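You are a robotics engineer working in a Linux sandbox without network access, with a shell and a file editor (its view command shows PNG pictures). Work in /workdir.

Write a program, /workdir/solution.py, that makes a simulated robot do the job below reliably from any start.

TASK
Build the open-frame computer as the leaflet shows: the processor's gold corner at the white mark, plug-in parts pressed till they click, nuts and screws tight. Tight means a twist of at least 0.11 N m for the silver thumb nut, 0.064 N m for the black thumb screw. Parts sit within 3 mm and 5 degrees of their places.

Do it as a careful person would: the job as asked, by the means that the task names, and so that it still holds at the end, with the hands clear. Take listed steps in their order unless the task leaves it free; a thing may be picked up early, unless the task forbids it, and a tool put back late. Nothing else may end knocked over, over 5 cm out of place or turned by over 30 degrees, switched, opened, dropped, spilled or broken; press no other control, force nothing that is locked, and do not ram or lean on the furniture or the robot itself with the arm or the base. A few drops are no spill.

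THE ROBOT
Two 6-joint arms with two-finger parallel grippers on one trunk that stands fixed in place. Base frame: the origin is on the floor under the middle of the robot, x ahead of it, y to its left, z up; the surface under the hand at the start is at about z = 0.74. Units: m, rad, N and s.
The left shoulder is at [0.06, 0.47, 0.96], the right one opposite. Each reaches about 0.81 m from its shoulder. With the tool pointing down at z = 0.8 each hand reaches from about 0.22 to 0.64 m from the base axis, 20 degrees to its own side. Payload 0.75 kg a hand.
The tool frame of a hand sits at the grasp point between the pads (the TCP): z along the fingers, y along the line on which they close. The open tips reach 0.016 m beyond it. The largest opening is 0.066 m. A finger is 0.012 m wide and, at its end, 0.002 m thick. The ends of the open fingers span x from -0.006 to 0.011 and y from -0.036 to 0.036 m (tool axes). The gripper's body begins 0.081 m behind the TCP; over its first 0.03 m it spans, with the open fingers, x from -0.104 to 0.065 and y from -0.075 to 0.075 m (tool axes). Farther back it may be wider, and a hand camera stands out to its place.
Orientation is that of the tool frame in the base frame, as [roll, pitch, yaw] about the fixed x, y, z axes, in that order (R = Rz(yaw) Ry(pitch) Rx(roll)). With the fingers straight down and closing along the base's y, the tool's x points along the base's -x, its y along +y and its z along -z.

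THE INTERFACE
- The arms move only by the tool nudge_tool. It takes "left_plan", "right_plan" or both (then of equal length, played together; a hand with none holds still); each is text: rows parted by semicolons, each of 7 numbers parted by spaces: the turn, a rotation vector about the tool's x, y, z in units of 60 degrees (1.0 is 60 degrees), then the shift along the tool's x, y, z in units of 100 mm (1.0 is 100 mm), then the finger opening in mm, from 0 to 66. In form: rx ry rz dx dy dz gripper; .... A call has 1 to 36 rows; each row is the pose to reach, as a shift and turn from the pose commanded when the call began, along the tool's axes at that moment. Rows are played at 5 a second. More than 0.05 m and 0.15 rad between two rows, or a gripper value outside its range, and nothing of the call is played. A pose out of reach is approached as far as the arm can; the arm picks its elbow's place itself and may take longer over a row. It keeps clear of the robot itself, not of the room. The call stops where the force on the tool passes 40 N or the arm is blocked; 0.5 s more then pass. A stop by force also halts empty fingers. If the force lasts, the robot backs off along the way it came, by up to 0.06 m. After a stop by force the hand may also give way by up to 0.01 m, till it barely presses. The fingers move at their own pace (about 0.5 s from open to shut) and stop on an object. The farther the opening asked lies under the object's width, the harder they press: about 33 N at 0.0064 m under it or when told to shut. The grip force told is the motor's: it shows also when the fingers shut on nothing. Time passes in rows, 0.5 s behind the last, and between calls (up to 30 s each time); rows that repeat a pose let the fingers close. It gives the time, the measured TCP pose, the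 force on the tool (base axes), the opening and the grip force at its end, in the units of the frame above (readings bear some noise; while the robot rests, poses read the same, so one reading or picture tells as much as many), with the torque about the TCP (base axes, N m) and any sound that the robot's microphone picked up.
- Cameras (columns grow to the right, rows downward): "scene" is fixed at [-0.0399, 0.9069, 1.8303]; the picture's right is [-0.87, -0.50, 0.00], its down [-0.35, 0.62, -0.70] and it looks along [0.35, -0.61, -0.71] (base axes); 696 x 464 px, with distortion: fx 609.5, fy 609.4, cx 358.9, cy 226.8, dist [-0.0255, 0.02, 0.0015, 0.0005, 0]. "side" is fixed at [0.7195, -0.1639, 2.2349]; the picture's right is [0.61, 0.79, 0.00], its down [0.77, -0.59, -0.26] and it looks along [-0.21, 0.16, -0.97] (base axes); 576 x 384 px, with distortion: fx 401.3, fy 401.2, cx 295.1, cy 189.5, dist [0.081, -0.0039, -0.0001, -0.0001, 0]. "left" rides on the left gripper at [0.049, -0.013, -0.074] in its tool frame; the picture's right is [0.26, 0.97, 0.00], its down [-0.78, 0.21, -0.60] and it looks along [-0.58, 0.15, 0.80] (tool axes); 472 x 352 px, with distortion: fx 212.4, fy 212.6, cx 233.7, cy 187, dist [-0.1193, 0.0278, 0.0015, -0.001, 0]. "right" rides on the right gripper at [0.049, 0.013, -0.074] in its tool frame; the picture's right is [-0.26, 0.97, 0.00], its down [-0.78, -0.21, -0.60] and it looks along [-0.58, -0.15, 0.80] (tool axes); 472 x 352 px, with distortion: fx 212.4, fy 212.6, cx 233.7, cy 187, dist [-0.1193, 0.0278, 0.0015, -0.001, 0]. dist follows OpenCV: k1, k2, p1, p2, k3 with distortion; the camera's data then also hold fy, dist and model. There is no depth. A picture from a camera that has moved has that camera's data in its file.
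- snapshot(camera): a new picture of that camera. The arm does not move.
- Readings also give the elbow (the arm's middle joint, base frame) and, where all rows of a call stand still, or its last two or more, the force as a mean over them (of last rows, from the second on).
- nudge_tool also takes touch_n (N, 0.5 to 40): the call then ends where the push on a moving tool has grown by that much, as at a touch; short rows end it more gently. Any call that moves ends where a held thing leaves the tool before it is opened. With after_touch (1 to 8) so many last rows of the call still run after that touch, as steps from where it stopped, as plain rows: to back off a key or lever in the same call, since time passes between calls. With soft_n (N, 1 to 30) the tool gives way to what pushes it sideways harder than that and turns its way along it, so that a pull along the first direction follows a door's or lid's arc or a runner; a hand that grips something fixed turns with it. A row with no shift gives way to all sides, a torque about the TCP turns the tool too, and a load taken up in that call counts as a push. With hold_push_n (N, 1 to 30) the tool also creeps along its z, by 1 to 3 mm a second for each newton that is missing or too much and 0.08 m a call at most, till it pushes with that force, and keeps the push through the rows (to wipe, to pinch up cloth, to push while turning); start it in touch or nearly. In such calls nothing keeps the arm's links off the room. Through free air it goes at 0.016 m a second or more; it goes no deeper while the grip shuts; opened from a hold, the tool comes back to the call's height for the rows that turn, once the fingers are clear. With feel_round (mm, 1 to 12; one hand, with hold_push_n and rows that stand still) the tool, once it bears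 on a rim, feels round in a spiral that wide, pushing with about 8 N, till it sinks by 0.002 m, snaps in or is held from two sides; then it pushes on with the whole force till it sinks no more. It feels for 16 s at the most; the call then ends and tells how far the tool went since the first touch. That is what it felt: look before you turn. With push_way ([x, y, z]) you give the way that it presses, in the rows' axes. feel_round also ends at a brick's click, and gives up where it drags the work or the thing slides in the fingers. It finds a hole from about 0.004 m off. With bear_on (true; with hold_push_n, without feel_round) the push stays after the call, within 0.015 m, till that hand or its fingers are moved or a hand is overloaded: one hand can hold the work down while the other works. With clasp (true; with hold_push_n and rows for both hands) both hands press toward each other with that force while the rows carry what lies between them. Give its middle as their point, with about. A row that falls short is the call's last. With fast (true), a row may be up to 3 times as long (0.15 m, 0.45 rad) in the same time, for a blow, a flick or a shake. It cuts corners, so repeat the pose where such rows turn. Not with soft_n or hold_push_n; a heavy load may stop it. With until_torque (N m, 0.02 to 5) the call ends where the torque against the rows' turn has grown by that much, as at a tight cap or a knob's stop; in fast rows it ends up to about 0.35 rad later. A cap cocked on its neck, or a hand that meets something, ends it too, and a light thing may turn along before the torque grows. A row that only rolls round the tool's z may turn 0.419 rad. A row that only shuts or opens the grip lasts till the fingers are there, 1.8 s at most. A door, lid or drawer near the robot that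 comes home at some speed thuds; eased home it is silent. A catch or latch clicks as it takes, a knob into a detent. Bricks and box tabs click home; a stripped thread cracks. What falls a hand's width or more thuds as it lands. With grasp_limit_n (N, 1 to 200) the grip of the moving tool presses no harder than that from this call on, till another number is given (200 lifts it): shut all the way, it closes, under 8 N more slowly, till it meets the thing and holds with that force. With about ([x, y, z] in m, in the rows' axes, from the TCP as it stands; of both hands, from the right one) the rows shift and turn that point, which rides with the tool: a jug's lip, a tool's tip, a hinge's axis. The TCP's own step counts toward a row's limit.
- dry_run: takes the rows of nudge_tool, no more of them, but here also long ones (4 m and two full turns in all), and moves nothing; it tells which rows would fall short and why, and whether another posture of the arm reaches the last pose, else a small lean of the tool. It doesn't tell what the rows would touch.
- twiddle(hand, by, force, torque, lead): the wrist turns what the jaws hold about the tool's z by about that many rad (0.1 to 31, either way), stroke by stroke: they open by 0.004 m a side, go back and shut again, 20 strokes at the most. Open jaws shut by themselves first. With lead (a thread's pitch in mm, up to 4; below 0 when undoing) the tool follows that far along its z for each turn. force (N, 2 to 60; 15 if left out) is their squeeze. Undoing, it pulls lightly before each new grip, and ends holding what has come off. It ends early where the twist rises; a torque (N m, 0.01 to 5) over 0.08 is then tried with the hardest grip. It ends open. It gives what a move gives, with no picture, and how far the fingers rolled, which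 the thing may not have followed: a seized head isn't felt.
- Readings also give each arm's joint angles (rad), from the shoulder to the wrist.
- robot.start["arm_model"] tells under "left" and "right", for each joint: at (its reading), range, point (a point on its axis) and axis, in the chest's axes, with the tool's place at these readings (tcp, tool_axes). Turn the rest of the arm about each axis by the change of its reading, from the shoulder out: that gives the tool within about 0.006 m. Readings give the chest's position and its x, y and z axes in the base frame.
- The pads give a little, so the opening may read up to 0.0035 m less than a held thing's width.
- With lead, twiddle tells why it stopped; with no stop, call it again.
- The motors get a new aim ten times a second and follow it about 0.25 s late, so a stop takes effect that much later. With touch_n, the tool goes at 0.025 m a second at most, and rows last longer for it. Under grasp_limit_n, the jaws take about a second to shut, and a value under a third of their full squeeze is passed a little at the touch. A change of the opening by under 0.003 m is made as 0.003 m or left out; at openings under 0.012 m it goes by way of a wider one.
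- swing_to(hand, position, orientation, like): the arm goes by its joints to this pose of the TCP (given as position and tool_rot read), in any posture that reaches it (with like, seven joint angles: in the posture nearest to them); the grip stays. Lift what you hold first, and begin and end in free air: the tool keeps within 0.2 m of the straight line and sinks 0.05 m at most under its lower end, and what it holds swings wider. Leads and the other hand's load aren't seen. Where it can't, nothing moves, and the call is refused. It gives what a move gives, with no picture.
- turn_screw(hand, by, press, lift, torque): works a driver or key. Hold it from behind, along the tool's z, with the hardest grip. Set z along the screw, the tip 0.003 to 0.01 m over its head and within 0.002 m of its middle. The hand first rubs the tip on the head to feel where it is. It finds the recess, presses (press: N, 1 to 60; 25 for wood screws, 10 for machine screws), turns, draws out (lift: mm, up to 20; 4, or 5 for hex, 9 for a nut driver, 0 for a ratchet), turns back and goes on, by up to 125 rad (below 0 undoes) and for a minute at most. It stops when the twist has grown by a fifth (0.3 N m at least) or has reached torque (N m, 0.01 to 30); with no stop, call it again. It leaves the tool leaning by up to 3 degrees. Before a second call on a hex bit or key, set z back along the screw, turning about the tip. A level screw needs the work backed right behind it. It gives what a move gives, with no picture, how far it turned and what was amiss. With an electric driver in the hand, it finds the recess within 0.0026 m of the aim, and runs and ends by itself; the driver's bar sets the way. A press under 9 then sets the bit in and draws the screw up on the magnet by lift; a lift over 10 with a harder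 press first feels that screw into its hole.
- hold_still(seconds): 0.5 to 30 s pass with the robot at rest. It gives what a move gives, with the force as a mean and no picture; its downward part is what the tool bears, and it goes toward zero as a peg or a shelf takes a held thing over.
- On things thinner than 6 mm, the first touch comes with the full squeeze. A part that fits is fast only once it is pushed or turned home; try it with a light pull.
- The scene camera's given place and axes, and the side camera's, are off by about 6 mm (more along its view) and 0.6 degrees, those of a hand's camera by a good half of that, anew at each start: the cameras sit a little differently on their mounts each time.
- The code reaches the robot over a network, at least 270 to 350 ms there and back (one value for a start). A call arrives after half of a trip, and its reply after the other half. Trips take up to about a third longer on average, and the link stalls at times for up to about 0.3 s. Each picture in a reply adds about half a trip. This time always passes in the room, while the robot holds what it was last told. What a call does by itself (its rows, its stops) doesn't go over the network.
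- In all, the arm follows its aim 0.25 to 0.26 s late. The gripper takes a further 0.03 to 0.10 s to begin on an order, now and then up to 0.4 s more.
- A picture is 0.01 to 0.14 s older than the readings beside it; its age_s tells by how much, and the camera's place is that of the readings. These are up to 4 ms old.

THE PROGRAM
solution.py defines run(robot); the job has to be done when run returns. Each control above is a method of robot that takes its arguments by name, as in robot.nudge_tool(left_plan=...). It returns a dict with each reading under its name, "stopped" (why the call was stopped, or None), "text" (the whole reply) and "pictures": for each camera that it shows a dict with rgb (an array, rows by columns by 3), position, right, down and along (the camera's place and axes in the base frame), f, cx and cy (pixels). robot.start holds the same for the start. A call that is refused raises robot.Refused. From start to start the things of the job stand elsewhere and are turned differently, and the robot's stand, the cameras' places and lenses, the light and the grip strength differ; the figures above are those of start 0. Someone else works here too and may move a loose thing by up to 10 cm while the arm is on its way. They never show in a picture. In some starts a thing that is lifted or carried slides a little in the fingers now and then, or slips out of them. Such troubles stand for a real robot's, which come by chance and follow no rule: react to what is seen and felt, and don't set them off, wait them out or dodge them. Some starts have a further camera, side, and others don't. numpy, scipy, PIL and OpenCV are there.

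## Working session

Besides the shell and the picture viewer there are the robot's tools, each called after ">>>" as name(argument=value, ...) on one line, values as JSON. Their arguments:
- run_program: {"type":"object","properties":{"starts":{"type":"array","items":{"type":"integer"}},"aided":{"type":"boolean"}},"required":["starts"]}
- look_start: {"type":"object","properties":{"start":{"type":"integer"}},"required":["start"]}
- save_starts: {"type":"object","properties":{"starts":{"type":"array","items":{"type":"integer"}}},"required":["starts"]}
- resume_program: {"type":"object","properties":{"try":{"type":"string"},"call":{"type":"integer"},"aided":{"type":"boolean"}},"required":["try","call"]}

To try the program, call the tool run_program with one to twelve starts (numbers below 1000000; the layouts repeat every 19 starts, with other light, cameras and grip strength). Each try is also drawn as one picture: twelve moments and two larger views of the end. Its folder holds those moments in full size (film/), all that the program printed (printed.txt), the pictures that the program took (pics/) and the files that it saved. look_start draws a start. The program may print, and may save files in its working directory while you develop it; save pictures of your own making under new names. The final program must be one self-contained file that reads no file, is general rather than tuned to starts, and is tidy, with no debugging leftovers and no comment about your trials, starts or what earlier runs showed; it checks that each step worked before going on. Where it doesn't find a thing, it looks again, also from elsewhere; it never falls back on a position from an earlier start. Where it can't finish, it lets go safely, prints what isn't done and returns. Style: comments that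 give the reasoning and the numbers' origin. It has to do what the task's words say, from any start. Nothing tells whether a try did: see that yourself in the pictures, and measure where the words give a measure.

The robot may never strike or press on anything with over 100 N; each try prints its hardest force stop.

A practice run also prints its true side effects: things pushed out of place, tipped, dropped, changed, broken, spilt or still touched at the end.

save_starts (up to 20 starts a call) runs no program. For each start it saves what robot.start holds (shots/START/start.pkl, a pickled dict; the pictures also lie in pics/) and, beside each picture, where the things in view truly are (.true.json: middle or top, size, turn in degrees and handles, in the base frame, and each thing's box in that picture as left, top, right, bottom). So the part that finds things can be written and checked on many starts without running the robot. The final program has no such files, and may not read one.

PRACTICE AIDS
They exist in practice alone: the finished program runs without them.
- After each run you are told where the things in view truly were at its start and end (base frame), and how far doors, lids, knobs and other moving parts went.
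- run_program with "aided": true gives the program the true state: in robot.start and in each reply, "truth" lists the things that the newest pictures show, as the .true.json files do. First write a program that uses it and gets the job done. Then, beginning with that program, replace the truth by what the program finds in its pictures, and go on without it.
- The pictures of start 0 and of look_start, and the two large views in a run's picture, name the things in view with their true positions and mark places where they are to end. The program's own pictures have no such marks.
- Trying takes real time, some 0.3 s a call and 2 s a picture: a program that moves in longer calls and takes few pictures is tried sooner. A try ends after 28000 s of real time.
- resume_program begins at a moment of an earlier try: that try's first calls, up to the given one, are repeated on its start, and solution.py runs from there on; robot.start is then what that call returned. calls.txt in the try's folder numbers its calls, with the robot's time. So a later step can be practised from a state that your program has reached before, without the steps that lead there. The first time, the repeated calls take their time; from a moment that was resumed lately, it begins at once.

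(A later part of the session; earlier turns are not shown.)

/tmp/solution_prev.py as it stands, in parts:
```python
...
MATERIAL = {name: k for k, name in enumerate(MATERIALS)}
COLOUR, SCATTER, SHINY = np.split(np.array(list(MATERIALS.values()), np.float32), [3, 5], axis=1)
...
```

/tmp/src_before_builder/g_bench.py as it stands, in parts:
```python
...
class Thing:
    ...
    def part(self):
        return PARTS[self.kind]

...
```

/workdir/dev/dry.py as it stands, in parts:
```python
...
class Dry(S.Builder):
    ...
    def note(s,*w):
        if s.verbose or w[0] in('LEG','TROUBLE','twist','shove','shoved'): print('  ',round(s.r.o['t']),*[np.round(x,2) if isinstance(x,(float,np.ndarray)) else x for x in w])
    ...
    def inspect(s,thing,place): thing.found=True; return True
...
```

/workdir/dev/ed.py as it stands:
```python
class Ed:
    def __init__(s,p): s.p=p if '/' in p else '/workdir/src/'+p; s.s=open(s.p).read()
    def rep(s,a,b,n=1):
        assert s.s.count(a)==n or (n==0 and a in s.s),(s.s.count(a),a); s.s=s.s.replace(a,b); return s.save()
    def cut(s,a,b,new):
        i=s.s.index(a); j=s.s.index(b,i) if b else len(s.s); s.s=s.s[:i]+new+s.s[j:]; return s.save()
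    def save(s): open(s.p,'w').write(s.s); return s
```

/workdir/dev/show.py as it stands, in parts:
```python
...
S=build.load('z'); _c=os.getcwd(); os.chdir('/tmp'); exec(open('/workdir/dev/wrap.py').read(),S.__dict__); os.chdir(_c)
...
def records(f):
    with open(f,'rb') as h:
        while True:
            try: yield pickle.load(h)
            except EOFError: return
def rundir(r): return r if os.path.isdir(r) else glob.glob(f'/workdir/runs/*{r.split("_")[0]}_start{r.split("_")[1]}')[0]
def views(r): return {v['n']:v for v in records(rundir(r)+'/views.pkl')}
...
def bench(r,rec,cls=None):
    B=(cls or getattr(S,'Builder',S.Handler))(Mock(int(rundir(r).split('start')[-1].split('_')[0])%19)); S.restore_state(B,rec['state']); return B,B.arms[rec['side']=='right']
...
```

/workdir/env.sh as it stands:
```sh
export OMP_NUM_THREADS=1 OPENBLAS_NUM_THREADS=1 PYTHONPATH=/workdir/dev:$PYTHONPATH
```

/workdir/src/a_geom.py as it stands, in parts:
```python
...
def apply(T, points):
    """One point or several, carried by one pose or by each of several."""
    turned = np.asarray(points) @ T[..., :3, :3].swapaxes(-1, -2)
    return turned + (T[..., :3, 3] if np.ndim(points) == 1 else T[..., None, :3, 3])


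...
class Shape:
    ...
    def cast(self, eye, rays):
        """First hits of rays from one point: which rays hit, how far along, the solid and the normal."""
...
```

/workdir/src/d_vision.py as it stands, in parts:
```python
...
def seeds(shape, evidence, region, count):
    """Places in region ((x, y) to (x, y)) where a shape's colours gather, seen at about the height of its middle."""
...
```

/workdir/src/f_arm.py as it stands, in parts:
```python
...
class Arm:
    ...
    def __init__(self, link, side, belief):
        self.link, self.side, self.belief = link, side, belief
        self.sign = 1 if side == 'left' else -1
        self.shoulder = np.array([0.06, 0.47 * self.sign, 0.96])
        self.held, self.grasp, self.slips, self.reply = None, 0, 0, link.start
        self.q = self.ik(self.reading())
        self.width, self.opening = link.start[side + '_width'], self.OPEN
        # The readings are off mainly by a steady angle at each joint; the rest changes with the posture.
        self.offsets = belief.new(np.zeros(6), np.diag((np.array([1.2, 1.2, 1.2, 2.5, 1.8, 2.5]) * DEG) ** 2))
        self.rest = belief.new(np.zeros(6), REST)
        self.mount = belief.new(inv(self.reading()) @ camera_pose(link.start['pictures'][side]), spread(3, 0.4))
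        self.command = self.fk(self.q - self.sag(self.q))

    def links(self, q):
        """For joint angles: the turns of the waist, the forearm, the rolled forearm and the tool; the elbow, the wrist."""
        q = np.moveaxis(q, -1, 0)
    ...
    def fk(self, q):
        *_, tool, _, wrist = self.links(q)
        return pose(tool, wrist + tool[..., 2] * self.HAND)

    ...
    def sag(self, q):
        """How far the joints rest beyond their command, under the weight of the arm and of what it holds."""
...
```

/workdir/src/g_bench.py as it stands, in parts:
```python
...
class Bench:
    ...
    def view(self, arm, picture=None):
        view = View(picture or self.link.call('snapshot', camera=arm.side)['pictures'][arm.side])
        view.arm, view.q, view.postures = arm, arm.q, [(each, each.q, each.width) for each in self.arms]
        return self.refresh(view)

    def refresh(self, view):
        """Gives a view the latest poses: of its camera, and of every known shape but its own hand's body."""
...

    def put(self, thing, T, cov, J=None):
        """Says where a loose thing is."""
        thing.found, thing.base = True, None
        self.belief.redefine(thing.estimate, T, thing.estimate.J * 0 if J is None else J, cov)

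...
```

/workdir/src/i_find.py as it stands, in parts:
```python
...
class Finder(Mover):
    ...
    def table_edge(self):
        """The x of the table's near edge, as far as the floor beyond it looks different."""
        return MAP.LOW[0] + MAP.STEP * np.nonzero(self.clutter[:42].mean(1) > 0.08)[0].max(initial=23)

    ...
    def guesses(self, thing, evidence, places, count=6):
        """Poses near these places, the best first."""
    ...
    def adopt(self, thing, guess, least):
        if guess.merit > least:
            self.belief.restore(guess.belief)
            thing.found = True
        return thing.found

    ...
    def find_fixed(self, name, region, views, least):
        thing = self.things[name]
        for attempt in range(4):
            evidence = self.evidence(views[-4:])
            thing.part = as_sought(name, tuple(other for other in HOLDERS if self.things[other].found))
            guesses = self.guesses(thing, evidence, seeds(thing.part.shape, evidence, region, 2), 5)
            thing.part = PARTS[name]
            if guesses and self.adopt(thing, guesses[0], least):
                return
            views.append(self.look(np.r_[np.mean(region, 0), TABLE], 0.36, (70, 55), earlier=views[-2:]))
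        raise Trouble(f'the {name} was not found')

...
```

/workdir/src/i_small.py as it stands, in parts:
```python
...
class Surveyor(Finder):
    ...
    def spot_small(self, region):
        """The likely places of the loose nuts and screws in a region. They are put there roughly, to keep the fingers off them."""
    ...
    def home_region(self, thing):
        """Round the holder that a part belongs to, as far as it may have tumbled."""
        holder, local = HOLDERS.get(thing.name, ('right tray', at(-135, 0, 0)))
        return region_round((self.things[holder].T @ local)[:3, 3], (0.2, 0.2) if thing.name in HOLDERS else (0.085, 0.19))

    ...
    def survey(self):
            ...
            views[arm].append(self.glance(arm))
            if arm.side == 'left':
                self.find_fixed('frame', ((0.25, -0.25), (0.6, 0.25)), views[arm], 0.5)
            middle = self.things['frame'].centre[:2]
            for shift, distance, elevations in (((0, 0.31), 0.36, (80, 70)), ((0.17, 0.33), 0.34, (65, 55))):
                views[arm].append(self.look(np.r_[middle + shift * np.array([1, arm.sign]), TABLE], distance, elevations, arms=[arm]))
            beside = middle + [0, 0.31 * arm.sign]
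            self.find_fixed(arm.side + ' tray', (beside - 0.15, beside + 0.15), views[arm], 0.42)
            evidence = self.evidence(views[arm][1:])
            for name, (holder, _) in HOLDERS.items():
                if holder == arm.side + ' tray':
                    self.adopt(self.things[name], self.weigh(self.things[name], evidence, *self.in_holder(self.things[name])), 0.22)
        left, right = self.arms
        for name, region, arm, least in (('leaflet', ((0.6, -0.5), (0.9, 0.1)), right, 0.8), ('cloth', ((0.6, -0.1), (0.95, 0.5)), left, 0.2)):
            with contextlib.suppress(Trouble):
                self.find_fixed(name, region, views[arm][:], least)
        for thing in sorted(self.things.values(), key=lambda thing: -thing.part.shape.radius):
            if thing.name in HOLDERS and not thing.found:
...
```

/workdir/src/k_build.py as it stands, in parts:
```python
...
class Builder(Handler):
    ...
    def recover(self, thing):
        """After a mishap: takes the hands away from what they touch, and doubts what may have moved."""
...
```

```bash
cd /workdir/dev; . ../env.sh; python3 - <<'E'
from ed import Ed
e=Ed('f_arm.py')
e.rep("""        self.command = self.fk(self.q - self.sag(self.q))

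    def links""","""        self.command = self.fk(self.q - self.sag(self.q))
        self.tint = np.zeros(3, np.float32)  # its camera's colour cast

    def links""")
e=Ed('g_bench.py')
e.rep("""        view.arm, view.q, view.postures = arm""","""        view.image -= arm.tint
        view.arm, view.q, view.postures = arm""")
e.rep("""    def put(self, thing, T, cov, J=None):""","""    def balance(self, arm, views):
        \"\"\"The table and a tray, in the middle one of these views, tell the camera's colour cast. It is taken out of them all.\"\"\"
        view = self.refresh(views[len(views) // 2])
        cells = np.stack(np.meshgrid(*(np.arange(2, n, 5) for n in view.size)), -1)
        _, thing, material, _ = view.cast(cells.astype(float), view.scene)
        seen, off = view.valid[2::5, 2::5] & (thing >= 0), view.image[2::5, 2::5] - COLOUR[material]
        medians = [np.median(off[plain], 0) for name in ('mat', 'wood') if (plain := seen & (material == MATERIAL[name])).sum() > 50]
        arm.tint = np.float32(np.mean(medians or [np.zeros(3)], 0) * [0, 1, 1]).clip(-0.3, 0.3)
        for view in views:
            view.image -= arm.tint

    def put(self, thing, T, cov, J=None):""")
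e=Ed('i_small.py')
e.rep("""            evidence = self.evidence(views[arm][1:])
""","""            self.balance(arm, views[arm], views[arm][-2])
            self.note('tint', arm.tint)
            evidence = self.evidence(views[arm][1:])
""")
e=Ed('g_bench.py')
e.rep("""    def balance(self, arm, views):
        \"\"\"The table and a tray, in the middle one of these views, tell the camera's colour cast. It is taken out of them all.\"\"\"
        view = self.refresh(views[len(views) // 2])
""","""    def balance(self, arm, views, view):
        \"\"\"The table and a tray in one view tell the camera's colour cast. It is taken out of these views, and of all later ones.\"\"\"
        self.refresh(view)
""")
e.rep("""        for view in views:
            view.image -= arm.tint""","""        for each in views:
            each.image -= arm.tint""")
e=Ed('i_find.py')
e.rep("self.adopt(thing, guesses[0], least):","self.adopt(thing, guesses[0], least * 0.94 ** attempt):")
E
cat > wb.py <<'E'
from show import *
def load(d,ks,V,tints):
    B,arm=bench(d,V[ks[-1]]); vs=[]
    for a in B.arms: a.tint=tints[a.side]
    for k in ks:
        B0,arm0=bench(d,V[k]); a=B.arms[V[k]['side']=='right']
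        for x,y in zip(B.arms,B0.arms): x.q=y.q; x.width=y.width
        vs.append(B.view(a,V[k]['pic']))
    return B,vs
def tints(d,V):
    out={}; fin=max(k for k in V if V[k]['state']['clutter'] is None)
    for side in ('left','right'):
        k=[n for n in sorted(V) if V[n]['side']==side and n][2]
        B,vs=load(d,[k,fin],V,dict(left=np.zeros(3,np.float32),right=np.zeros(3,np.float32))); B.balance(vs[0].arm,[],vs[0]); out[side]=vs[0].arm.tint
    return out
Z0=dict(left=np.zeros(3,np.float32),right=np.zeros(3,np.float32))
if __name__=='__main__':
    d=rundir('33_199'); V={v['n']:v for v in records(d+'/views.pkl') if v['n']<60}; t=tints(d,V); print(t)
    ks=[n for n in sorted(V) if V[n]['side']=='left' and 3<n<9]; print(ks)
    for tt in (Z0,t):
        B,vs=load(d,ks+[19],V,tt); vs=vs[:-1]; th=B.things['cooler']; th.found=False; ev=B.evidence(vs)
        gs=B.guesses(th,ev,S.seeds(th.part.shape,ev,B.home_region(th),3)); print(['%.2f@%s'%(g.merit,S.apply(g.T,th.part.centre).round(3)) for g in gs[:3]])
    d=rundir('33_214'); V={v['n']:v for v in records(d+'/views.pkl') if v['n']<260}; t=tints(d,V); print(t)
    for tt in (Z0,t):
        for n in (159,196,223):
            B,vs=load(d,sorted(k for k in V if k<=n)[-3:],V,tt); B.sweep=lambda r:vs; B.check_trays=lambda:0; B.note=lambda *w:print(*w); B.spot_small(B.home_region(B.things['nut 1']))
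E
timeout 250 python3 wb.py
```

```text
{'left': array([-0.  ,  0.13,  0.17], dtype=float32), 'right': array([0.  , 0.03, 0.03], dtype=float32)}
[4, 6, 8]
['0.20@[0.44 0.28 0.81]', '0.20@[0.45 0.32 0.82]', '0.18@[0.43 0.29 0.82]']
['0.34@[0.59 0.34 0.79]', '0.33@[0.59 0.34 0.79]', '0.33@[0.59 0.34 0.79]']
{'left': array([-0.  , -0.02, -0.05], dtype=float32), 'right': array([-0.  , -0.14, -0.2 ], dtype=float32)}
marks s0.63@254,-429 n0.56@251,-428 n0.43@268,-373 s0.34@282,-476 n0.27@267,-330 n0.20@279,-487 n0.20@271,-423 n0.15@308,-372 s0.11@372,-419
marks n0.67@251,-426 s0.66@254,-429 n0.33@308,-373 n0.32@274,-416 s0.32@292,-478 n0.23@277,-482 n0.14@270,-317 s0.03@368,-299 n0.03@379,-400
marks s0.78@254,-429 n0.35@307,-367 n0.30@268,-312 n0.26@309,-290 s0.25@287,-475 n0.18@279,-491 n0.16@222,-469 s0.11@362,-420 s0.07@313,-383
marks n0.75@308,-372 s0.47@254,-429 s0.41@286,-476 s0.23@368,-422 s0.17@317,-511 n0.02@284,-316 n-0.02@372,-375 n-0.06@286,-369 n-0.08@287,-420
marks n0.82@308,-373 s0.43@254,-429 s0.39@292,-478 n0.28@257,-429 s0.21@375,-295 s0.07@321,-511 n0.04@379,-400 n0.00@274,-434 n-0.02@385,-375
marks n0.98@308,-372 s0.53@254,-429 s0.38@292,-480 s0.24@364,-418 s0.08@325,-511 n0.05@376,-406 n0.02@372,-408 n0.01@222,-463 n-0.09@303,-307
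```

```bash
cd /workdir; . ./env.sh; echo '{"cap":750}' > dev/skip.json; sed -i '/START == 999/d' dev/x7.py; cp -r src dev/src_bak_035; python3 dev/build.py dev/wrap.py dev/x7.py; cd dev; (timeout 250 python3 -u dry.py 8 all 2>&1 | tail -4) & (timeout 200 python3 - <<'E'
from show import *
# run the real survey's balance and the recover path on a recorded state
d=rundir('33_214'); V={v['n']:v for v in records(d+'/views.pkl') if v['n']<60}
B,arm=bench(d,V[max(V)]); v=B.view(arm,V[max(V)]['pic']); B.balance(arm,[v],v); print(arm.tint, v.image.dtype, B.table_edge())
B.link.robot.snapshot=lambda camera:{'pictures':{camera:V[max(V)]['pic']}}
B.recover(B.things['nut 1']); print('ok')
E
) 2>&1 | tail -5; wait
```

```text
NO ATTR reshape 615
2984 lines
[-0.   -0.15 -0.22] float32 0.223
ok
  File "/workdir/src/j_hand.py", line 435, in set_down
    self.inspect(thing, thing.centre, thing.T[:3, 2])
    ~~~~~~~~~~~~^^^^^^^^^^^^^^^^^^^^^^^^^^^^^^^^^^^^^
TypeError: Dry.inspect() takes 3 positional arguments but 4 were given
```

```bash
cd /workdir/dev; . ../env.sh; python3 - <<'E'
from ed import Ed
Ed('i_find.py').rep("self.clutter[:42].mean(1) > 0.08)","self.clutter[:42, 60:-60].mean(1) > 0.2)")
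s=open('dry.py').read(); import re
print(re.findall(r'def inspect.*',s)); s=re.sub(r'(def inspect\([^)]*)\)',r'\1,*a)',s); open('dry.py','w').write(s)
E
(timeout 280 python3 -u dry.py 8 all 2>&1 | tail -4) & timeout 200 python3 - <<'E'
from show import *
out=[]
for d in sorted(glob.glob('/workdir/runs/033_*'))+sorted(glob.glob('/workdir/runs/030_*')):
    for v in records(d+'/views.pkl'):
        if v['state']['clutter'] is not None: break
    B,arm=bench(d,v); out.append('%s:%.3f'%(d[-3:],B.table_edge()))
print(*out)
E
wait
```

```text
['def inspect(s,thing,place): thing.found=True; return True']
190:0.202 192:0.217 194:0.214 195:0.211 197:0.205 198:0.202 199:0.169 200:0.169 203:0.205 206:0.208 208:0.169 214:0.211 171:0.202 172:0.208 173:0.190 176:0.211 178:0.181 180:0.205 181:0.208 183:0.208 184:0.205 185:0.169 188:0.169 189:0.169
  cpu 3.4 screw 2
   1138 LEG disk left 0.4428683 True [ 0.13  0.01 -0.99] [ 0.13  0.   -0.99] [0.46 0.15 0.75] [0. 0. 1.] True 
  cpu 0.6 disk
sim 1175 calls 395 pics 197
```

```bash
cd /workdir; . ./env.sh; python3 dev/build.py dev/wrap.py dev/x7.py; rm -rf runs/02[0-9]_*/views.pkl; df -h . | tail -1
```

```text
NO ATTR reshape 615
2984 lines
/dev/vda        252G   12G   70G  15% /
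```

>>> run_program(starts=[212,213,215,216,217,218,220,221,222,224,225,226], aided=true)

```text
start 212: the program ran to its end; ended at 2703 s after 1048 calls; force stops 0; side effects: none; picture: runs/035_start212/film.png
truly, at the start (base frame, m): processor middle [0.297, 0.425, 0.756], turned -90.0 degrees; red socket frame middle [0.362, -0.205, 0.757], turned -90.0 degrees; cooler fan middle [0.422, 0.42, 0.792], turned -90.0 degrees; silver thumb nut middle [0.271, -0.159, 0.753], turned -69.0 degrees; silver thumb nut middle [0.299, -0.207, 0.753], turned 61.0 degrees; gold heat shield middle [0.357, 0.425, 0.752], turned -90.0 degrees; memory module middle [0.362, 0.33, 0.765], turned -90.0 degrees; memory module middle [0.362, 0.282, 0.765], turned -90.0 degrees; tower cooler middle [0.563, 0.471, 0.778], turned -27.0 degrees; sound card middle [0.439, -0.278, 0.8], turned -90.0 degrees; graphics card middle [0.592, -0.281, 0.763], turned 112.0 degrees; black thumb screw middle [0.31, -0.247, 0.753], turned -43.0 degrees; black thumb screw middle [0.297, -0.332, 0.759], turned -90.0 degrees; purple system disk middle [0.512, 0.295, 0.796], turned -90.0 degrees; open computer frame middle [0.407, 0.06, 0.801], turned -90.0 degrees; memory holder middle [0.412, 0.37, 0.754], turned -90.0 degrees
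truly, at the end (base frame, m): processor middle [0.353, 0.036, 0.763], turned -90.0 degrees; red socket frame middle [0.352, 0.036, 0.767], turned 90.0 degrees; cooler fan middle [0.318, 0.037, 0.844], turned -90.0 degrees; silver thumb nut middle [0.353, -0.008, 0.777], turned 30.0 degrees; silver thumb nut middle [0.353, 0.08, 0.777], turned 174.0 degrees; gold heat shield middle [0.406, 0.036, 0.768], turned -90.0 degrees; memory module middle [0.359, 0.127, 0.78], turned -90.0 degrees; memory module middle [0.359, 0.155, 0.779], turned -91.0 degrees; tower cooler middle [0.338, 0.036, 0.827], turned -90.0 degrees; sound card middle [0.513, -0.024, 0.812], turned -91.0 degrees; graphics card middle [0.458, 0.006, 0.812], turned -90.0 degrees; black thumb screw middle [0.45, -0.082, 0.868], turned 140.0 degrees; black thumb screw middle [0.513, -0.082, 0.868], turned 60.0 degrees; purple system disk middle [0.47, 0.201, 0.8], turned -90.0 degrees; memory holder middle [0.411, 0.371, 0.754], turned -90.0 degrees; blue jack plug middle [0.517, -0.523, 0.747], turned 94.0 degrees
cooler: the cooler is not where it was; trying again
screw 2: something is in the way of the hand; trying again
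screw 2: the fingers do not hold the part; trying again
failed: []

start 213: the program ran to its end; ended at 2648 s after 1023 calls; force stops 0; side effects: none; picture: runs/035_start213/film.png
truly, at the start (base frame, m): processor middle [0.297, 0.375, 0.756], turned -90.0 degrees; red socket frame middle [0.362, -0.255, 0.757], turned -90.0 degrees; cooler fan middle [0.422, 0.37, 0.792], turned -90.0 degrees; silver thumb nut middle [0.267, -0.209, 0.753], turned -107.0 degrees; silver thumb nut middle [0.253, -0.286, 0.748], turned -5.0 degrees; gold heat shield middle [0.357, 0.375, 0.752], turned -90.0 degrees; memory module middle [0.362, 0.28, 0.765], turned -90.0 degrees; memory module middle [0.362, 0.232, 0.765], turned -90.0 degrees; tower cooler middle [0.554, 0.398, 0.781], turned -105.0 degrees; sound card middle [0.439, -0.328, 0.8], turned -90.0 degrees; graphics card middle [0.594, -0.293, 0.763], turned -134.0 degrees; black thumb screw middle [0.222, -0.322, 0.747], turned 136.0 degrees; black thumb screw middle [0.248, -0.4, 0.747], turned 149.0 degrees; purple system disk middle [0.512, 0.245, 0.796], turned -90.0 degrees; card holder middle [0.412, -0.3, 0.761], turned -90.0 degrees; open computer frame middle [0.407, 0.01, 0.801], turned -90.0 degrees
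truly, at the end (base frame, m): processor middle [0.354, -0.013, 0.763], turned -90.0 degrees; red socket frame middle [0.353, -0.014, 0.767], turned -90.0 degrees; cooler fan middle [0.319, -0.014, 0.844], turned -90.0 degrees; silver thumb nut middle [0.354, -0.057, 0.777], turned 145.0 degrees; silver thumb nut middle [0.354, 0.031, 0.777], turned -124.0 degrees; gold heat shield middle [0.407, -0.013, 0.768], turned -90.0 degrees; memory module middle [0.359, 0.079, 0.779], turned 90.0 degrees; memory module middle [0.359, 0.105, 0.779], turned -90.0 degrees; tower cooler middle [0.339, -0.013, 0.827], turned -90.0 degrees; sound card middle [0.515, -0.071, 0.812], turned -90.0 degrees; graphics card middle [0.46, -0.042, 0.812], turned -90.0 degrees; black thumb screw middle [0.452, -0.13, 0.868], turned -76.0 degrees; black thumb screw middle [0.515, -0.13, 0.868], turned -125.0 degrees; purple system disk middle [0.469, 0.153, 0.8], turned -90.0 degrees; memory holder middle [0.412, 0.322, 0.754], turned -90.0 degrees; card holder middle [0.412, -0.3, 0.761], turned -90.0 degrees
fan: stopped in row 5 (left hand): the held thing left the tool; the commanded pose is now the measured one; trying again
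failed: []

start 215: the program ran to its end; ended at 3109 s after 1193 calls; force stops 1, the hardest at 40 N; side effects: none; picture: runs/035_start215/film.png
truly, at the start (base frame, m): processor middle [0.297, 0.375, 0.756], turned -90.0 degrees; red socket frame middle [0.362, -0.255, 0.757], turned -90.0 degrees; cooler fan middle [0.602, 0.378, 0.786], turned -129.0 degrees; silver thumb nut middle [0.27, -0.186, 0.753], turned 32.0 degrees; silver thumb nut middle [0.311, -0.266, 0.753], turned -96.0 degrees; gold heat shield middle [0.357, 0.375, 0.752], turned -90.0 degrees; memory module middle [0.362, 0.28, 0.765], turned -90.0 degrees; memory module middle [0.362, 0.232, 0.765], turned -90.0 degrees; tower cooler middle [0.512, 0.37, 0.807], turned -90.0 degrees; sound card middle [0.439, -0.328, 0.8], turned -90.0 degrees; graphics card middle [0.558, -0.295, 0.765], turned 168.0 degrees; black thumb screw middle [0.305, -0.298, 0.753], turned 13.0 degrees; black thumb screw middle [0.273, -0.342, 0.753], turned 166.0 degrees; purple system disk middle [0.512, 0.245, 0.796], turned -90.0 degrees; open computer frame middle [0.407, 0.01, 0.801], turned -90.0 degrees; memory holder middle [0.412, 0.32, 0.754], turned -90.0 degrees
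truly, at the end (base frame, m): processor middle [0.343, -0.018, 0.763], turned -94.0 degrees; red socket frame middle [0.344, -0.017, 0.767], turned -94.0 degrees; cooler fan middle [0.309, -0.015, 0.844], turned 86.0 degrees; silver thumb nut middle [0.34, -0.062, 0.777], turned 47.0 degrees; silver thumb nut middle [0.346, 0.026, 0.777], turned 47.0 degrees; gold heat shield middle [0.396, -0.022, 0.768], turned 86.0 degrees; memory module middle [0.355, 0.072, 0.78], turned 86.0 degrees; memory module middle [0.356, 0.099, 0.779], turned -94.0 degrees; tower cooler middle [0.329, -0.017, 0.827], turned -94.0 degrees; sound card middle [0.499, -0.087, 0.812], turned -93.0 degrees; graphics card middle [0.446, -0.055, 0.812], turned -94.0 degrees; black thumb screw middle [0.433, -0.142, 0.868], turned -154.0 degrees; black thumb screw middle [0.496, -0.146, 0.868], turned -121.0 degrees; purple system disk middle [0.469, 0.139, 0.8], turned -95.0 degrees; memory holder middle [0.411, 0.322, 0.754], turned -90.0 degrees; card holder middle [0.411, -0.302, 0.761], turned -89.0 degrees
sound card: stopped in row 6 (right hand): the force on the tool passed its limit at 40 N (the readings are from after the stop); the commanded pose is now the measured one; trying again
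sound card: something is in the way of the hand; trying again
failed: []

start 216: the program ran to its end; ended at 3139 s after 1211 calls; force stops 0; side effects: none; picture: runs/035_start216/film.png
truly, at the start (base frame, m): processor middle [0.279, 0.37, 0.756], turned -86.0 degrees; red socket frame middle [0.362, -0.255, 0.757], turned -90.0 degrees; cooler fan middle [0.404, 0.373, 0.792], turned -86.0 degrees; silver thumb nut middle [0.292, -0.215, 0.753], turned -90.0 degrees; silver thumb nut middle [0.251, -0.272, 0.749], turned -92.0 degrees; gold heat shield middle [0.339, 0.374, 0.752], turned -86.0 degrees; memory module middle [0.35, 0.279, 0.765], turned -86.0 degrees; memory module middle [0.353, 0.231, 0.765], turned -86.0 degrees; tower cooler middle [0.58, 0.405, 0.78], turned -147.0 degrees; sound card middle [0.44, -0.328, 0.8], turned -90.0 degrees; graphics card middle [0.563, -0.226, 0.789], turned 43.0 degrees; black thumb screw middle [0.27, -0.312, 0.753], turned 58.0 degrees; black thumb screw middle [0.264, -0.398, 0.753], turned 3.0 degrees; purple system disk middle [0.502, 0.254, 0.796], turned -86.0 degrees; open computer frame middle [0.407, 0.01, 0.801], turned -90.0 degrees; memory holder middle [0.397, 0.322, 0.754], turned -86.0 degrees
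truly, at the end (base frame, m): processor middle [0.354, -0.013, 0.763], turned -90.0 degrees; red socket frame middle [0.354, -0.012, 0.767], turned -90.0 degrees; cooler fan middle [0.319, -0.012, 0.844], turned -90.0 degrees; silver thumb nut middle [0.354, -0.057, 0.777], turned 108.0 degrees; silver thumb nut middle [0.355, 0.031, 0.777], turned 96.0 degrees; gold heat shield middle [0.407, -0.013, 0.768], turned -90.0 degrees; memory module middle [0.36, 0.079, 0.781], turned 90.0 degrees; memory module middle [0.36, 0.106, 0.78], turned 90.0 degrees; tower cooler middle [0.34, -0.013, 0.827], turned -90.0 degrees; sound card middle [0.515, -0.071, 0.812], turned -90.0 degrees; graphics card middle [0.46, -0.042, 0.812], turned -90.0 degrees; black thumb screw middle [0.515, -0.13, 0.868], turned -77.0 degrees; black thumb screw middle [0.452, -0.13, 0.868], turned -97.0 degrees; purple system disk middle [0.47, 0.153, 0.8], turned -90.0 degrees; memory holder middle [0.397, 0.323, 0.754], turned -86.0 degrees; card holder middle [0.412, -0.3, 0.761], turned -90.0 degrees
nut 2: stopped in row 3 (right hand): the held thing left the tool; the commanded pose is now the measured one; trying again
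sound card: the sound card does not go in; trying again
failed: []

start 217: the program ran to its end; ended at 2753 s after 1074 calls; force stops 0; side effects: none; picture: runs/035_start217/film.png
truly, at the start (base frame, m): processor middle [0.297, 0.375, 0.756], turned -90.0 degrees; red socket frame middle [0.362, -0.255, 0.757], turned -90.0 degrees; cooler fan middle [0.597, 0.358, 0.786], turned 72.0 degrees; silver thumb nut middle [0.25, -0.241, 0.749], turned -92.0 degrees; silver thumb nut middle [0.278, -0.295, 0.753], turned -95.0 degrees; gold heat shield middle [0.357, 0.375, 0.752], turned -90.0 degrees; memory module middle [0.362, 0.28, 0.765], turned -90.0 degrees; memory module middle [0.362, 0.232, 0.765], turned -90.0 degrees; tower cooler middle [0.512, 0.37, 0.807], turned -90.0 degrees; sound card middle [0.439, -0.328, 0.8], turned -90.0 degrees; graphics card middle [0.594, -0.317, 0.762], turned -72.0 degrees; black thumb screw middle [0.26, -0.341, 0.753], turned 43.0 degrees; black thumb screw middle [0.262, -0.408, 0.753], turned -50.0 degrees; purple system disk middle [0.512, 0.245, 0.796], turned -90.0 degrees; open computer frame middle [0.407, 0.01, 0.801], turned -90.0 degrees; card holder middle [0.412, -0.3, 0.761], turned -90.0 degrees
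truly, at the end (base frame, m): red socket frame middle [0.354, -0.013, 0.767], turned -90.0 degrees; cooler fan middle [0.319, -0.013, 0.844], turned -90.0 degrees; silver thumb nut middle [0.354, 0.031, 0.777], turned 32.0 degrees; silver thumb nut middle [0.354, -0.057, 0.777], turned 121.0 degrees; gold heat shield middle [0.356, 0.376, 0.752], turned -90.0 degrees; memory module middle [0.359, 0.079, 0.78], turned -90.0 degrees; memory module middle [0.359, 0.105, 0.78], turned -90.0 degrees; tower cooler middle [0.339, -0.013, 0.827], turned -90.0 degrees; sound card middle [0.515, -0.071, 0.812], turned -90.0 degrees; graphics card middle [0.46, -0.042, 0.812], turned -90.0 degrees; black thumb screw middle [0.452, -0.13, 0.868], turned -115.0 degrees; black thumb screw middle [0.515, -0.13, 0.868], turned -82.0 degrees; purple system disk middle [0.47, 0.153, 0.8], turned -90.0 degrees; memory holder middle [0.411, 0.321, 0.754], turned -90.0 degrees; card holder middle [0.412, -0.3, 0.761], turned -90.0 degrees; green jack plug middle [0.517, 0.498, 0.747], turned -101.0 degrees
heat shield: the heat shield is not where it was; trying again
heat shield: no way to take the heat shield to its place; trying again
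heat shield: no way to take the heat shield to its place; trying again
heat shield: no way to take the heat shield to its place; trying again
heat shield: no way to take the heat shield to its place; trying again
heat shield: no way to take the heat shield to its place; trying again
heat shield: no way to take the heat shield to its place; trying again
sound card: the sound card does not sit in its place; trying again
failed: ['heat shield']

start 218: the program ran to its end; ended at 2851 s after 1124 calls; force stops 0; side effects: none; picture: runs/035_start218/film.png
truly, at the start (base frame, m): processor middle [0.295, 0.385, 0.756], turned -91.0 degrees; red socket frame middle [0.362, -0.255, 0.757], turned -90.0 degrees; cooler fan middle [0.42, 0.377, 0.792], turned -91.0 degrees; silver thumb nut middle [0.243, -0.197, 0.749], turned -87.0 degrees; silver thumb nut middle [0.294, -0.281, 0.753], turned 134.0 degrees; gold heat shield middle [0.355, 0.384, 0.752], turned -91.0 degrees; memory module middle [0.358, 0.289, 0.765], turned -91.0 degrees; memory module middle [0.357, 0.241, 0.765], turned -91.0 degrees; tower cooler middle [0.6, 0.349, 0.78], turned -24.0 degrees; sound card middle [0.439, -0.328, 0.8], turned -90.0 degrees; graphics card middle [0.572, -0.27, 0.764], turned 19.0 degrees; black thumb screw middle [0.269, -0.331, 0.753], turned 61.0 degrees; black thumb screw middle [0.328, -0.4, 0.753], turned 13.0 degrees; purple system disk middle [0.508, 0.251, 0.796], turned -91.0 degrees; card holder middle [0.412, -0.3, 0.761], turned -90.0 degrees; open computer frame middle [0.407, 0.01, 0.801], turned -90.0 degrees
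truly, at the end (base frame, m): processor middle [0.354, -0.013, 0.763], turned -90.0 degrees; red socket frame middle [0.353, -0.013, 0.767], turned 90.0 degrees; cooler fan middle [0.421, 0.379, 0.792], turned -91.0 degrees; silver thumb nut middle [0.354, 0.031, 0.777], turned 168.0 degrees; silver thumb nut middle [0.354, -0.057, 0.777], turned -36.0 degrees; gold heat shield middle [0.407, -0.013, 0.768], turned 90.0 degrees; memory module middle [0.359, 0.08, 0.779], turned -90.0 degrees; memory module middle [0.359, 0.105, 0.779], turned -90.0 degrees; tower cooler middle [0.614, 0.372, 0.78], turned 16.0 degrees; sound card middle [0.514, -0.072, 0.812], turned -90.0 degrees; graphics card middle [0.459, -0.043, 0.812], turned -90.0 degrees; black thumb screw middle [0.514, -0.13, 0.868], turned -102.0 degrees; black thumb screw middle [0.451, -0.13, 0.868], turned -94.0 degrees; purple system disk middle [0.47, 0.153, 0.8], turned -91.0 degrees; memory holder middle [0.409, 0.329, 0.754], turned -91.0 degrees; card holder middle [0.408, -0.3, 0.761], turned -90.0 degrees
cooler: the cooler is not where it was; trying again
cooler: the cooler is not where it was; trying again
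cooler: the cooler is not where it was; trying again
cooler: something is in the way of the hand; trying again
cooler: something is in the way of the hand; trying again
cooler: no way to take the cooler to its place; trying again
cooler: no way to take the cooler to its place; trying again
graphics card: stopped in row 36 (right hand): the held thing left the tool; the commanded pose is now the measured one; trying again
failed: ['cooler']

start 220: the program ran to its end; ended at 2399 s after 932 calls; force stops 0; side effects: none; picture: runs/035_start220/film.png
truly, at the start (base frame, m): processor middle [0.279, 0.394, 0.756], turned -94.0 degrees; red socket frame middle [0.362, -0.255, 0.757], turned -90.0 degrees; cooler fan middle [0.404, 0.38, 0.792], turned -94.0 degrees; silver thumb nut middle [0.272, -0.24, 0.753], turned 107.0 degrees; silver thumb nut middle [0.305, -0.277, 0.753], turned 140.0 degrees; gold heat shield middle [0.339, 0.39, 0.752], turned -94.0 degrees; memory module middle [0.338, 0.294, 0.765], turned -94.0 degrees; memory module middle [0.334, 0.247, 0.765], turned -94.0 degrees; tower cooler middle [0.584, 0.36, 0.778], turned -129.0 degrees; sound card middle [0.439, -0.328, 0.8], turned -90.0 degrees; graphics card middle [0.517, -0.299, 0.8], turned -90.0 degrees; black thumb screw middle [0.233, -0.319, 0.747], turned 24.0 degrees; black thumb screw middle [0.26, -0.387, 0.753], turned 69.0 degrees; purple system disk middle [0.485, 0.249, 0.796], turned -94.0 degrees; open computer frame middle [0.407, 0.01, 0.801], turned -90.0 degrees; memory holder middle [0.39, 0.331, 0.754], turned -94.0 degrees
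truly, at the end (base frame, m): processor middle [0.353, -0.013, 0.763], turned -90.0 degrees; red socket frame middle [0.354, -0.012, 0.767], turned -90.0 degrees; cooler fan middle [0.319, -0.012, 0.844], turned -90.0 degrees; silver thumb nut middle [0.353, -0.057, 0.777], turned -36.0 degrees; silver thumb nut middle [0.354, 0.031, 0.777], turned -77.0 degrees; gold heat shield middle [0.407, -0.013, 0.768], turned 90.0 degrees; memory module middle [0.359, 0.08, 0.78], turned 90.0 degrees; memory module middle [0.359, 0.106, 0.779], turned 90.0 degrees; tower cooler middle [0.339, -0.013, 0.827], turned -90.0 degrees; sound card middle [0.514, -0.071, 0.812], turned -90.0 degrees; graphics card middle [0.459, -0.043, 0.812], turned -90.0 degrees; black thumb screw middle [0.514, -0.13, 0.868], turned 104.0 degrees; black thumb screw middle [0.451, -0.13, 0.868], turned -99.0 degrees; purple system disk middle [0.469, 0.153, 0.8], turned -90.0 degrees; memory holder middle [0.391, 0.331, 0.754], turned -94.0 degrees; card holder middle [0.412, -0.3, 0.761], turned -90.0 degrees
failed: []

start 221: the program ran to its end; ended at 2621 s after 1016 calls; force stops 0; side effects: none; picture: runs/035_start221/film.png
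truly, at the start (base frame, m): processor middle [0.29, 0.376, 0.756], turned -87.0 degrees; red socket frame middle [0.362, -0.255, 0.757], turned -90.0 degrees; cooler fan middle [0.415, 0.376, 0.792], turned -87.0 degrees; silver thumb nut middle [0.304, -0.227, 0.753], turned -179.0 degrees; silver thumb nut middle [0.274, -0.273, 0.753], turned 25.0 degrees; gold heat shield middle [0.35, 0.378, 0.752], turned -87.0 degrees; memory module middle [0.36, 0.284, 0.765], turned -87.0 degrees; memory module middle [0.362, 0.236, 0.765], turned -87.0 degrees; tower cooler middle [0.579, 0.386, 0.78], turned -156.0 degrees; sound card middle [0.439, -0.328, 0.8], turned -90.0 degrees; graphics card middle [0.56, -0.239, 0.786], turned 27.0 degrees; black thumb screw middle [0.297, -0.33, 0.759], turned -90.0 degrees; black thumb screw middle [0.271, -0.359, 0.753], turned 60.0 degrees; purple system disk middle [0.511, 0.256, 0.796], turned -87.0 degrees; open computer frame middle [0.407, 0.01, 0.801], turned -90.0 degrees; card holder middle [0.412, -0.3, 0.761], turned -90.0 degrees
truly, at the end (base frame, m): processor middle [0.353, -0.011, 0.763], turned -90.0 degrees; red socket frame middle [0.353, -0.012, 0.767], turned -90.0 degrees; cooler fan middle [0.318, -0.012, 0.844], turned -90.0 degrees; silver thumb nut middle [0.354, -0.056, 0.777], turned 63.0 degrees; silver thumb nut middle [0.354, 0.032, 0.777], turned -132.0 degrees; gold heat shield middle [0.407, -0.012, 0.768], turned 90.0 degrees; memory module middle [0.359, 0.08, 0.779], turned 90.0 degrees; memory module middle [0.359, 0.106, 0.779], turned -90.0 degrees; tower cooler middle [0.339, -0.012, 0.827], turned -90.0 degrees; sound card middle [0.514, -0.07, 0.812], turned -90.0 degrees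; graphics card middle [0.459, -0.041, 0.812], turned -90.0 degrees; black thumb screw middle [0.514, -0.129, 0.868], turned 130.0 degrees; black thumb screw middle [0.451, -0.129, 0.868], turned -83.0 degrees; purple system disk middle [0.469, 0.154, 0.8], turned -90.0 degrees; memory holder middle [0.407, 0.328, 0.754], turned -88.0 degrees; card holder middle [0.412, -0.3, 0.761], turned -90.0 degrees
disk: the disk does not go in; trying again
failed: []

start 222: the program ran to its end; ended at 2758 s after 1077 calls; force stops 0; side effects: none; picture: runs/035_start222/film.png
truly, at the start (base frame, m): processor middle [0.285, 0.389, 0.756], turned -87.0 degrees; red socket frame middle [0.362, -0.255, 0.757], turned -90.0 degrees; cooler fan middle [0.41, 0.391, 0.792], turned -87.0 degrees; silver thumb nut middle [0.292, -0.215, 0.753], turned -90.0 degrees; silver thumb nut middle [0.247, -0.255, 0.747], turned -137.0 degrees; gold heat shield middle [0.345, 0.392, 0.752], turned -87.0 degrees; memory module middle [0.355, 0.297, 0.765], turned -87.0 degrees; memory module middle [0.358, 0.249, 0.765], turned -87.0 degrees; tower cooler middle [0.593, 0.4, 0.776], turned 88.0 degrees; sound card middle [0.439, -0.328, 0.8], turned -90.0 degrees; graphics card middle [0.591, -0.262, 0.762], turned 87.0 degrees; black thumb screw middle [0.263, -0.304, 0.753], turned 63.0 degrees; black thumb screw middle [0.345, -0.397, 0.753], turned 46.0 degrees; purple system disk middle [0.507, 0.271, 0.796], turned -87.0 degrees; card holder middle [0.412, -0.3, 0.761], turned -90.0 degrees; open computer frame middle [0.407, 0.01, 0.801], turned -90.0 degrees
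truly, at the end (base frame, m): red socket frame middle [0.353, -0.012, 0.767], turned -90.0 degrees; cooler fan middle [0.319, -0.012, 0.844], turned -90.0 degrees; silver thumb nut middle [0.354, -0.055, 0.777], turned 111.0 degrees; silver thumb nut middle [0.354, 0.033, 0.777], turned 110.0 degrees; gold heat shield middle [0.407, -0.012, 0.768], turned -90.0 degrees; memory module middle [0.359, 0.08, 0.779], turned -90.0 degrees; memory module middle [0.359, 0.106, 0.779], turned -90.0 degrees; tower cooler middle [0.339, -0.012, 0.827], turned -90.0 degrees; sound card middle [0.514, -0.07, 0.812], turned -90.0 degrees; graphics card middle [0.459, -0.041, 0.812], turned -90.0 degrees; black thumb screw middle [0.515, -0.129, 0.868], turned -115.0 degrees; black thumb screw middle [0.452, -0.129, 0.868], turned -76.0 degrees; purple system disk middle [0.469, 0.154, 0.8], turned -90.0 degrees; memory holder middle [0.402, 0.341, 0.754], turned -87.0 degrees; card holder middle [0.405, -0.301, 0.761], turned -91.0 degrees; green jack plug middle [0.512, 0.5, 0.747], turned -109.0 degrees
failed: []

start 224: the program ran to its end; ended at 3149 s after 1071 calls; force stops 4, the hardest at 49 N; side effects: rig cooler is still touched; picture: runs/035_start224/film.png
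truly, at the start (base frame, m): processor middle [0.347, 0.425, 0.756], turned -90.0 degrees; red socket frame middle [0.412, -0.205, 0.757], turned -90.0 degrees; cooler fan middle [0.472, 0.42, 0.792], turned -90.0 degrees; silver thumb nut middle [0.304, -0.13, 0.747], turned 55.0 degrees; silver thumb nut middle [0.342, -0.215, 0.753], turned -90.0 degrees; gold heat shield middle [0.407, 0.425, 0.752], turned -90.0 degrees; memory module middle [0.412, 0.33, 0.765], turned -90.0 degrees; memory module middle [0.412, 0.282, 0.765], turned -90.0 degrees; tower cooler middle [0.642, 0.466, 0.78], turned -142.0 degrees; sound card middle [0.489, -0.278, 0.8], turned -90.0 degrees; graphics card middle [0.599, -0.247, 0.765], turned 168.0 degrees; black thumb screw middle [0.304, -0.25, 0.747], turned -90.0 degrees; black thumb screw middle [0.368, -0.358, 0.753], turned 129.0 degrees; purple system disk middle [0.562, 0.295, 0.796], turned -90.0 degrees; open computer frame middle [0.457, 0.06, 0.801], turned -90.0 degrees; card holder middle [0.462, -0.25, 0.761], turned -90.0 degrees
truly, at the end (base frame, m): processor middle [0.404, 0.039, 0.763], turned -90.0 degrees; red socket frame middle [0.404, 0.039, 0.767], turned 90.0 degrees; cooler fan middle [0.472, 0.421, 0.792], turned -90.0 degrees; silver thumb nut middle [0.404, 0.083, 0.777], turned -70.0 degrees; silver thumb nut middle [0.405, -0.005, 0.777], turned 134.0 degrees; gold heat shield middle [0.457, 0.04, 0.768], turned -89.0 degrees; memory module middle [0.409, 0.131, 0.779], turned -90.0 degrees; memory module middle [0.408, 0.158, 0.779], turned -90.0 degrees; tower cooler middle [0.22, -0.083, 0.76], turned 180.0 degrees; sound card middle [0.357, -0.352, 0.8], turned -87.0 degrees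; graphics card middle [0.51, 0.011, 0.812], turned -90.0 degrees; black thumb screw middle [0.303, -0.368, 0.753], turned 57.0 degrees; black thumb screw middle [0.377, -0.485, 0.747], turned 94.0 degrees; purple system disk middle [0.561, 0.296, 0.796], turned -90.0 degrees; card holder middle [0.328, -0.302, 0.761], turned -88.0 degrees; memory holder middle [0.462, 0.372, 0.754], turned -90.0 degrees
socket frame: row 3 (row 3: the arm would meet the other arm; short by 0.006 m and 0.017 rad); trying again
cooler: the cooler was not found; trying again
sound card: no way to take the sound card to its place; trying again
sound card: no way to take the sound card to its place; trying again
sound card: no way to take the sound card to its place; trying again
sound card: no way to take the sound card to its place; trying again
sound card: no way to take the sound card to its place; trying again
sound card: no way to take the sound card to its place; trying again
sound card: no way to take the sound card to its place; trying again
graphics card: stopped in row 34 (right hand): the force on the tool passed its limit at 40 N (the readings are from after the stop); the commanded pose is now the measured one; trying again
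graphics card: stopped in row 5 (right hand): the force on the tool passed its limit at 46 N (the readings are from after the stop); the commanded pose is now the measured one; trying again
screw 1: the screw is not where it was; trying again
screw 1: something is in the way of the hand; trying again
screw 1: something is in the way of the hand; trying again
screw 1: stopped in row 3 (right hand): the held thing left the tool; the commanded pose is now the measured one; trying again
failed: ['cooler', 'sound card', 'screw 1']

start 225: the program ran to its end; ended at 3306 s after 1243 calls; force stops 1, the hardest at 43 N; side effects: none; picture: runs/035_start225/film.png
truly, at the start (base frame, m): processor middle [0.295, 0.362, 0.756], turned -84.0 degrees; red socket frame middle [0.362, -0.255, 0.757], turned -90.0 degrees; cooler fan middle [0.42, 0.37, 0.792], turned -84.0 degrees; silver thumb nut middle [0.276, -0.216, 0.753], turned -143.0 degrees; silver thumb nut middle [0.292, -0.265, 0.753], turned -90.0 degrees; gold heat shield middle [0.354, 0.368, 0.752], turned -84.0 degrees; memory module middle [0.369, 0.274, 0.765], turned -84.0 degrees; memory module middle [0.374, 0.227, 0.765], turned -84.0 degrees; tower cooler middle [0.6, 0.35, 0.778], turned -90.0 degrees; sound card middle [0.439, -0.328, 0.8], turned -90.0 degrees; graphics card middle [0.57, -0.302, 0.764], turned 134.0 degrees; black thumb screw middle [0.297, -0.3, 0.753], turned 50.0 degrees; black thumb screw middle [0.291, -0.406, 0.753], turned 79.0 degrees; purple system disk middle [0.522, 0.255, 0.796], turned -84.0 degrees; card holder middle [0.412, -0.3, 0.761], turned -90.0 degrees; open computer frame middle [0.407, 0.01, 0.801], turned -90.0 degrees
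truly, at the end (base frame, m): processor middle [0.355, -0.013, 0.763], turned -90.0 degrees; red socket frame middle [0.355, -0.013, 0.767], turned -90.0 degrees; cooler fan middle [0.32, -0.013, 0.844], turned -90.0 degrees; silver thumb nut middle [0.355, 0.031, 0.777], turned 64.0 degrees; silver thumb nut middle [0.354, -0.057, 0.777], turned 123.0 degrees; gold heat shield middle [0.408, -0.013, 0.768], turned 90.0 degrees; memory module middle [0.36, 0.079, 0.78], turned -90.0 degrees; memory module middle [0.36, 0.105, 0.779], turned -90.0 degrees; tower cooler middle [0.34, -0.013, 0.827], turned -90.0 degrees; sound card middle [0.515, -0.071, 0.812], turned -90.0 degrees; graphics card middle [0.46, -0.042, 0.812], turned -90.0 degrees; black thumb screw middle [0.452, -0.13, 0.868], turned -123.0 degrees; black thumb screw middle [0.515, -0.13, 0.868], turned -58.0 degrees; purple system disk middle [0.47, 0.153, 0.8], turned -90.0 degrees; memory holder middle [0.414, 0.321, 0.754], turned -85.0 degrees; card holder middle [0.417, -0.294, 0.761], turned -90.0 degrees
graphics card: stopped in row 7 (right hand): the force on the tool passed its limit at 43 N (the readings are from after the stop); the commanded pose is now the measured one; trying again
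graphics card: something is in the way of the hand; trying again
graphics card: something is in the way of the hand; trying again
screw 1: something is in the way of the hand; trying again
failed: []

start 226: the program ran to its end; ended at 3395 s after 1258 calls; force stops 0; side effects: none; picture: runs/035_start226/film.png
truly, at the start (base frame, m): processor middle [0.248, 0.428, 0.756], turned -83.0 degrees; red socket frame middle [0.312, -0.205, 0.757], turned -90.0 degrees; cooler fan middle [0.373, 0.438, 0.792], turned -83.0 degrees; silver thumb nut middle [0.259, -0.199, 0.753], turned 156.0 degrees; silver thumb nut middle [0.204, -0.239, 0.748], turned 55.0 degrees; gold heat shield middle [0.308, 0.435, 0.752], turned -83.0 degrees; memory module middle [0.324, 0.341, 0.765], turned -83.0 degrees; memory module middle [0.33, 0.294, 0.765], turned -83.0 degrees; tower cooler middle [0.532, 0.429, 0.781], turned -111.0 degrees; sound card middle [0.389, -0.278, 0.8], turned -90.0 degrees; graphics card middle [0.468, -0.249, 0.8], turned -90.0 degrees; black thumb screw middle [0.227, -0.295, 0.753], turned 30.0 degrees; black thumb screw middle [0.232, -0.36, 0.753], turned -132.0 degrees; purple system disk middle [0.478, 0.325, 0.796], turned -83.0 degrees; card holder middle [0.362, -0.25, 0.761], turned -90.0 degrees; open computer frame middle [0.357, 0.06, 0.801], turned -90.0 degrees
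truly, at the end (base frame, m): processor middle [0.304, 0.037, 0.763], turned -90.0 degrees; red socket frame middle [0.305, 0.036, 0.767], turned 90.0 degrees; cooler fan middle [0.373, 0.439, 0.792], turned -83.0 degrees; silver thumb nut middle [0.304, -0.007, 0.777], turned 21.0 degrees; silver thumb nut middle [0.304, 0.081, 0.777], turned -67.0 degrees; gold heat shield middle [0.357, 0.037, 0.768], turned -90.0 degrees; memory module middle [0.309, 0.129, 0.78], turned -90.0 degrees; memory module middle [0.309, 0.155, 0.78], turned -90.0 degrees; tower cooler middle [0.287, 0.026, 0.815], turned 109.0 degrees; sound card middle [0.465, -0.021, 0.812], turned -90.0 degrees; graphics card middle [0.41, 0.008, 0.812], turned -90.0 degrees; black thumb screw middle [0.467, -0.084, 0.871], turned -146.0 degrees; black thumb screw middle [0.403, -0.08, 0.868], turned -108.0 degrees; purple system disk middle [0.419, 0.203, 0.8], turned -90.0 degrees; memory holder middle [0.369, 0.388, 0.754], turned -83.0 degrees; blue jack plug middle [0.467, -0.523, 0.747], turned 94.0 degrees
cooler: no free way for the arm; trying again
cooler: the cooler is not where it was; trying again
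cooler: no way to take the cooler to its place; trying again
cooler: no way to take the cooler to its place; trying again
cooler: no way to take the cooler to its place; trying again
cooler: no way to take the cooler to its place; trying again
cooler: no way to take the cooler to its place; trying again
graphics card: the graphics card does not go in; trying again
screw 1: row 10 (row 10: the arm would meet the robot's body; short by 0.004 m and 0.035 rad); trying again
screw 2: row 8 (row 8: the arm would meet the robot's body; short by 0.005 m and 0.035 rad); trying again
screw 2: row 10 (row 10: the arm would meet the robot's body; short by 0.005 m and 0.035 rad); trying again
screw 2: row 10 (row 10: the arm would meet the robot's body; short by 0.004 m and 0.017 rad); trying again
screw 2: the fingers do not hold the part; trying again
screw 2: the screw is not on its thread; trying again
failed: ['cooler', 'screw 2']
```

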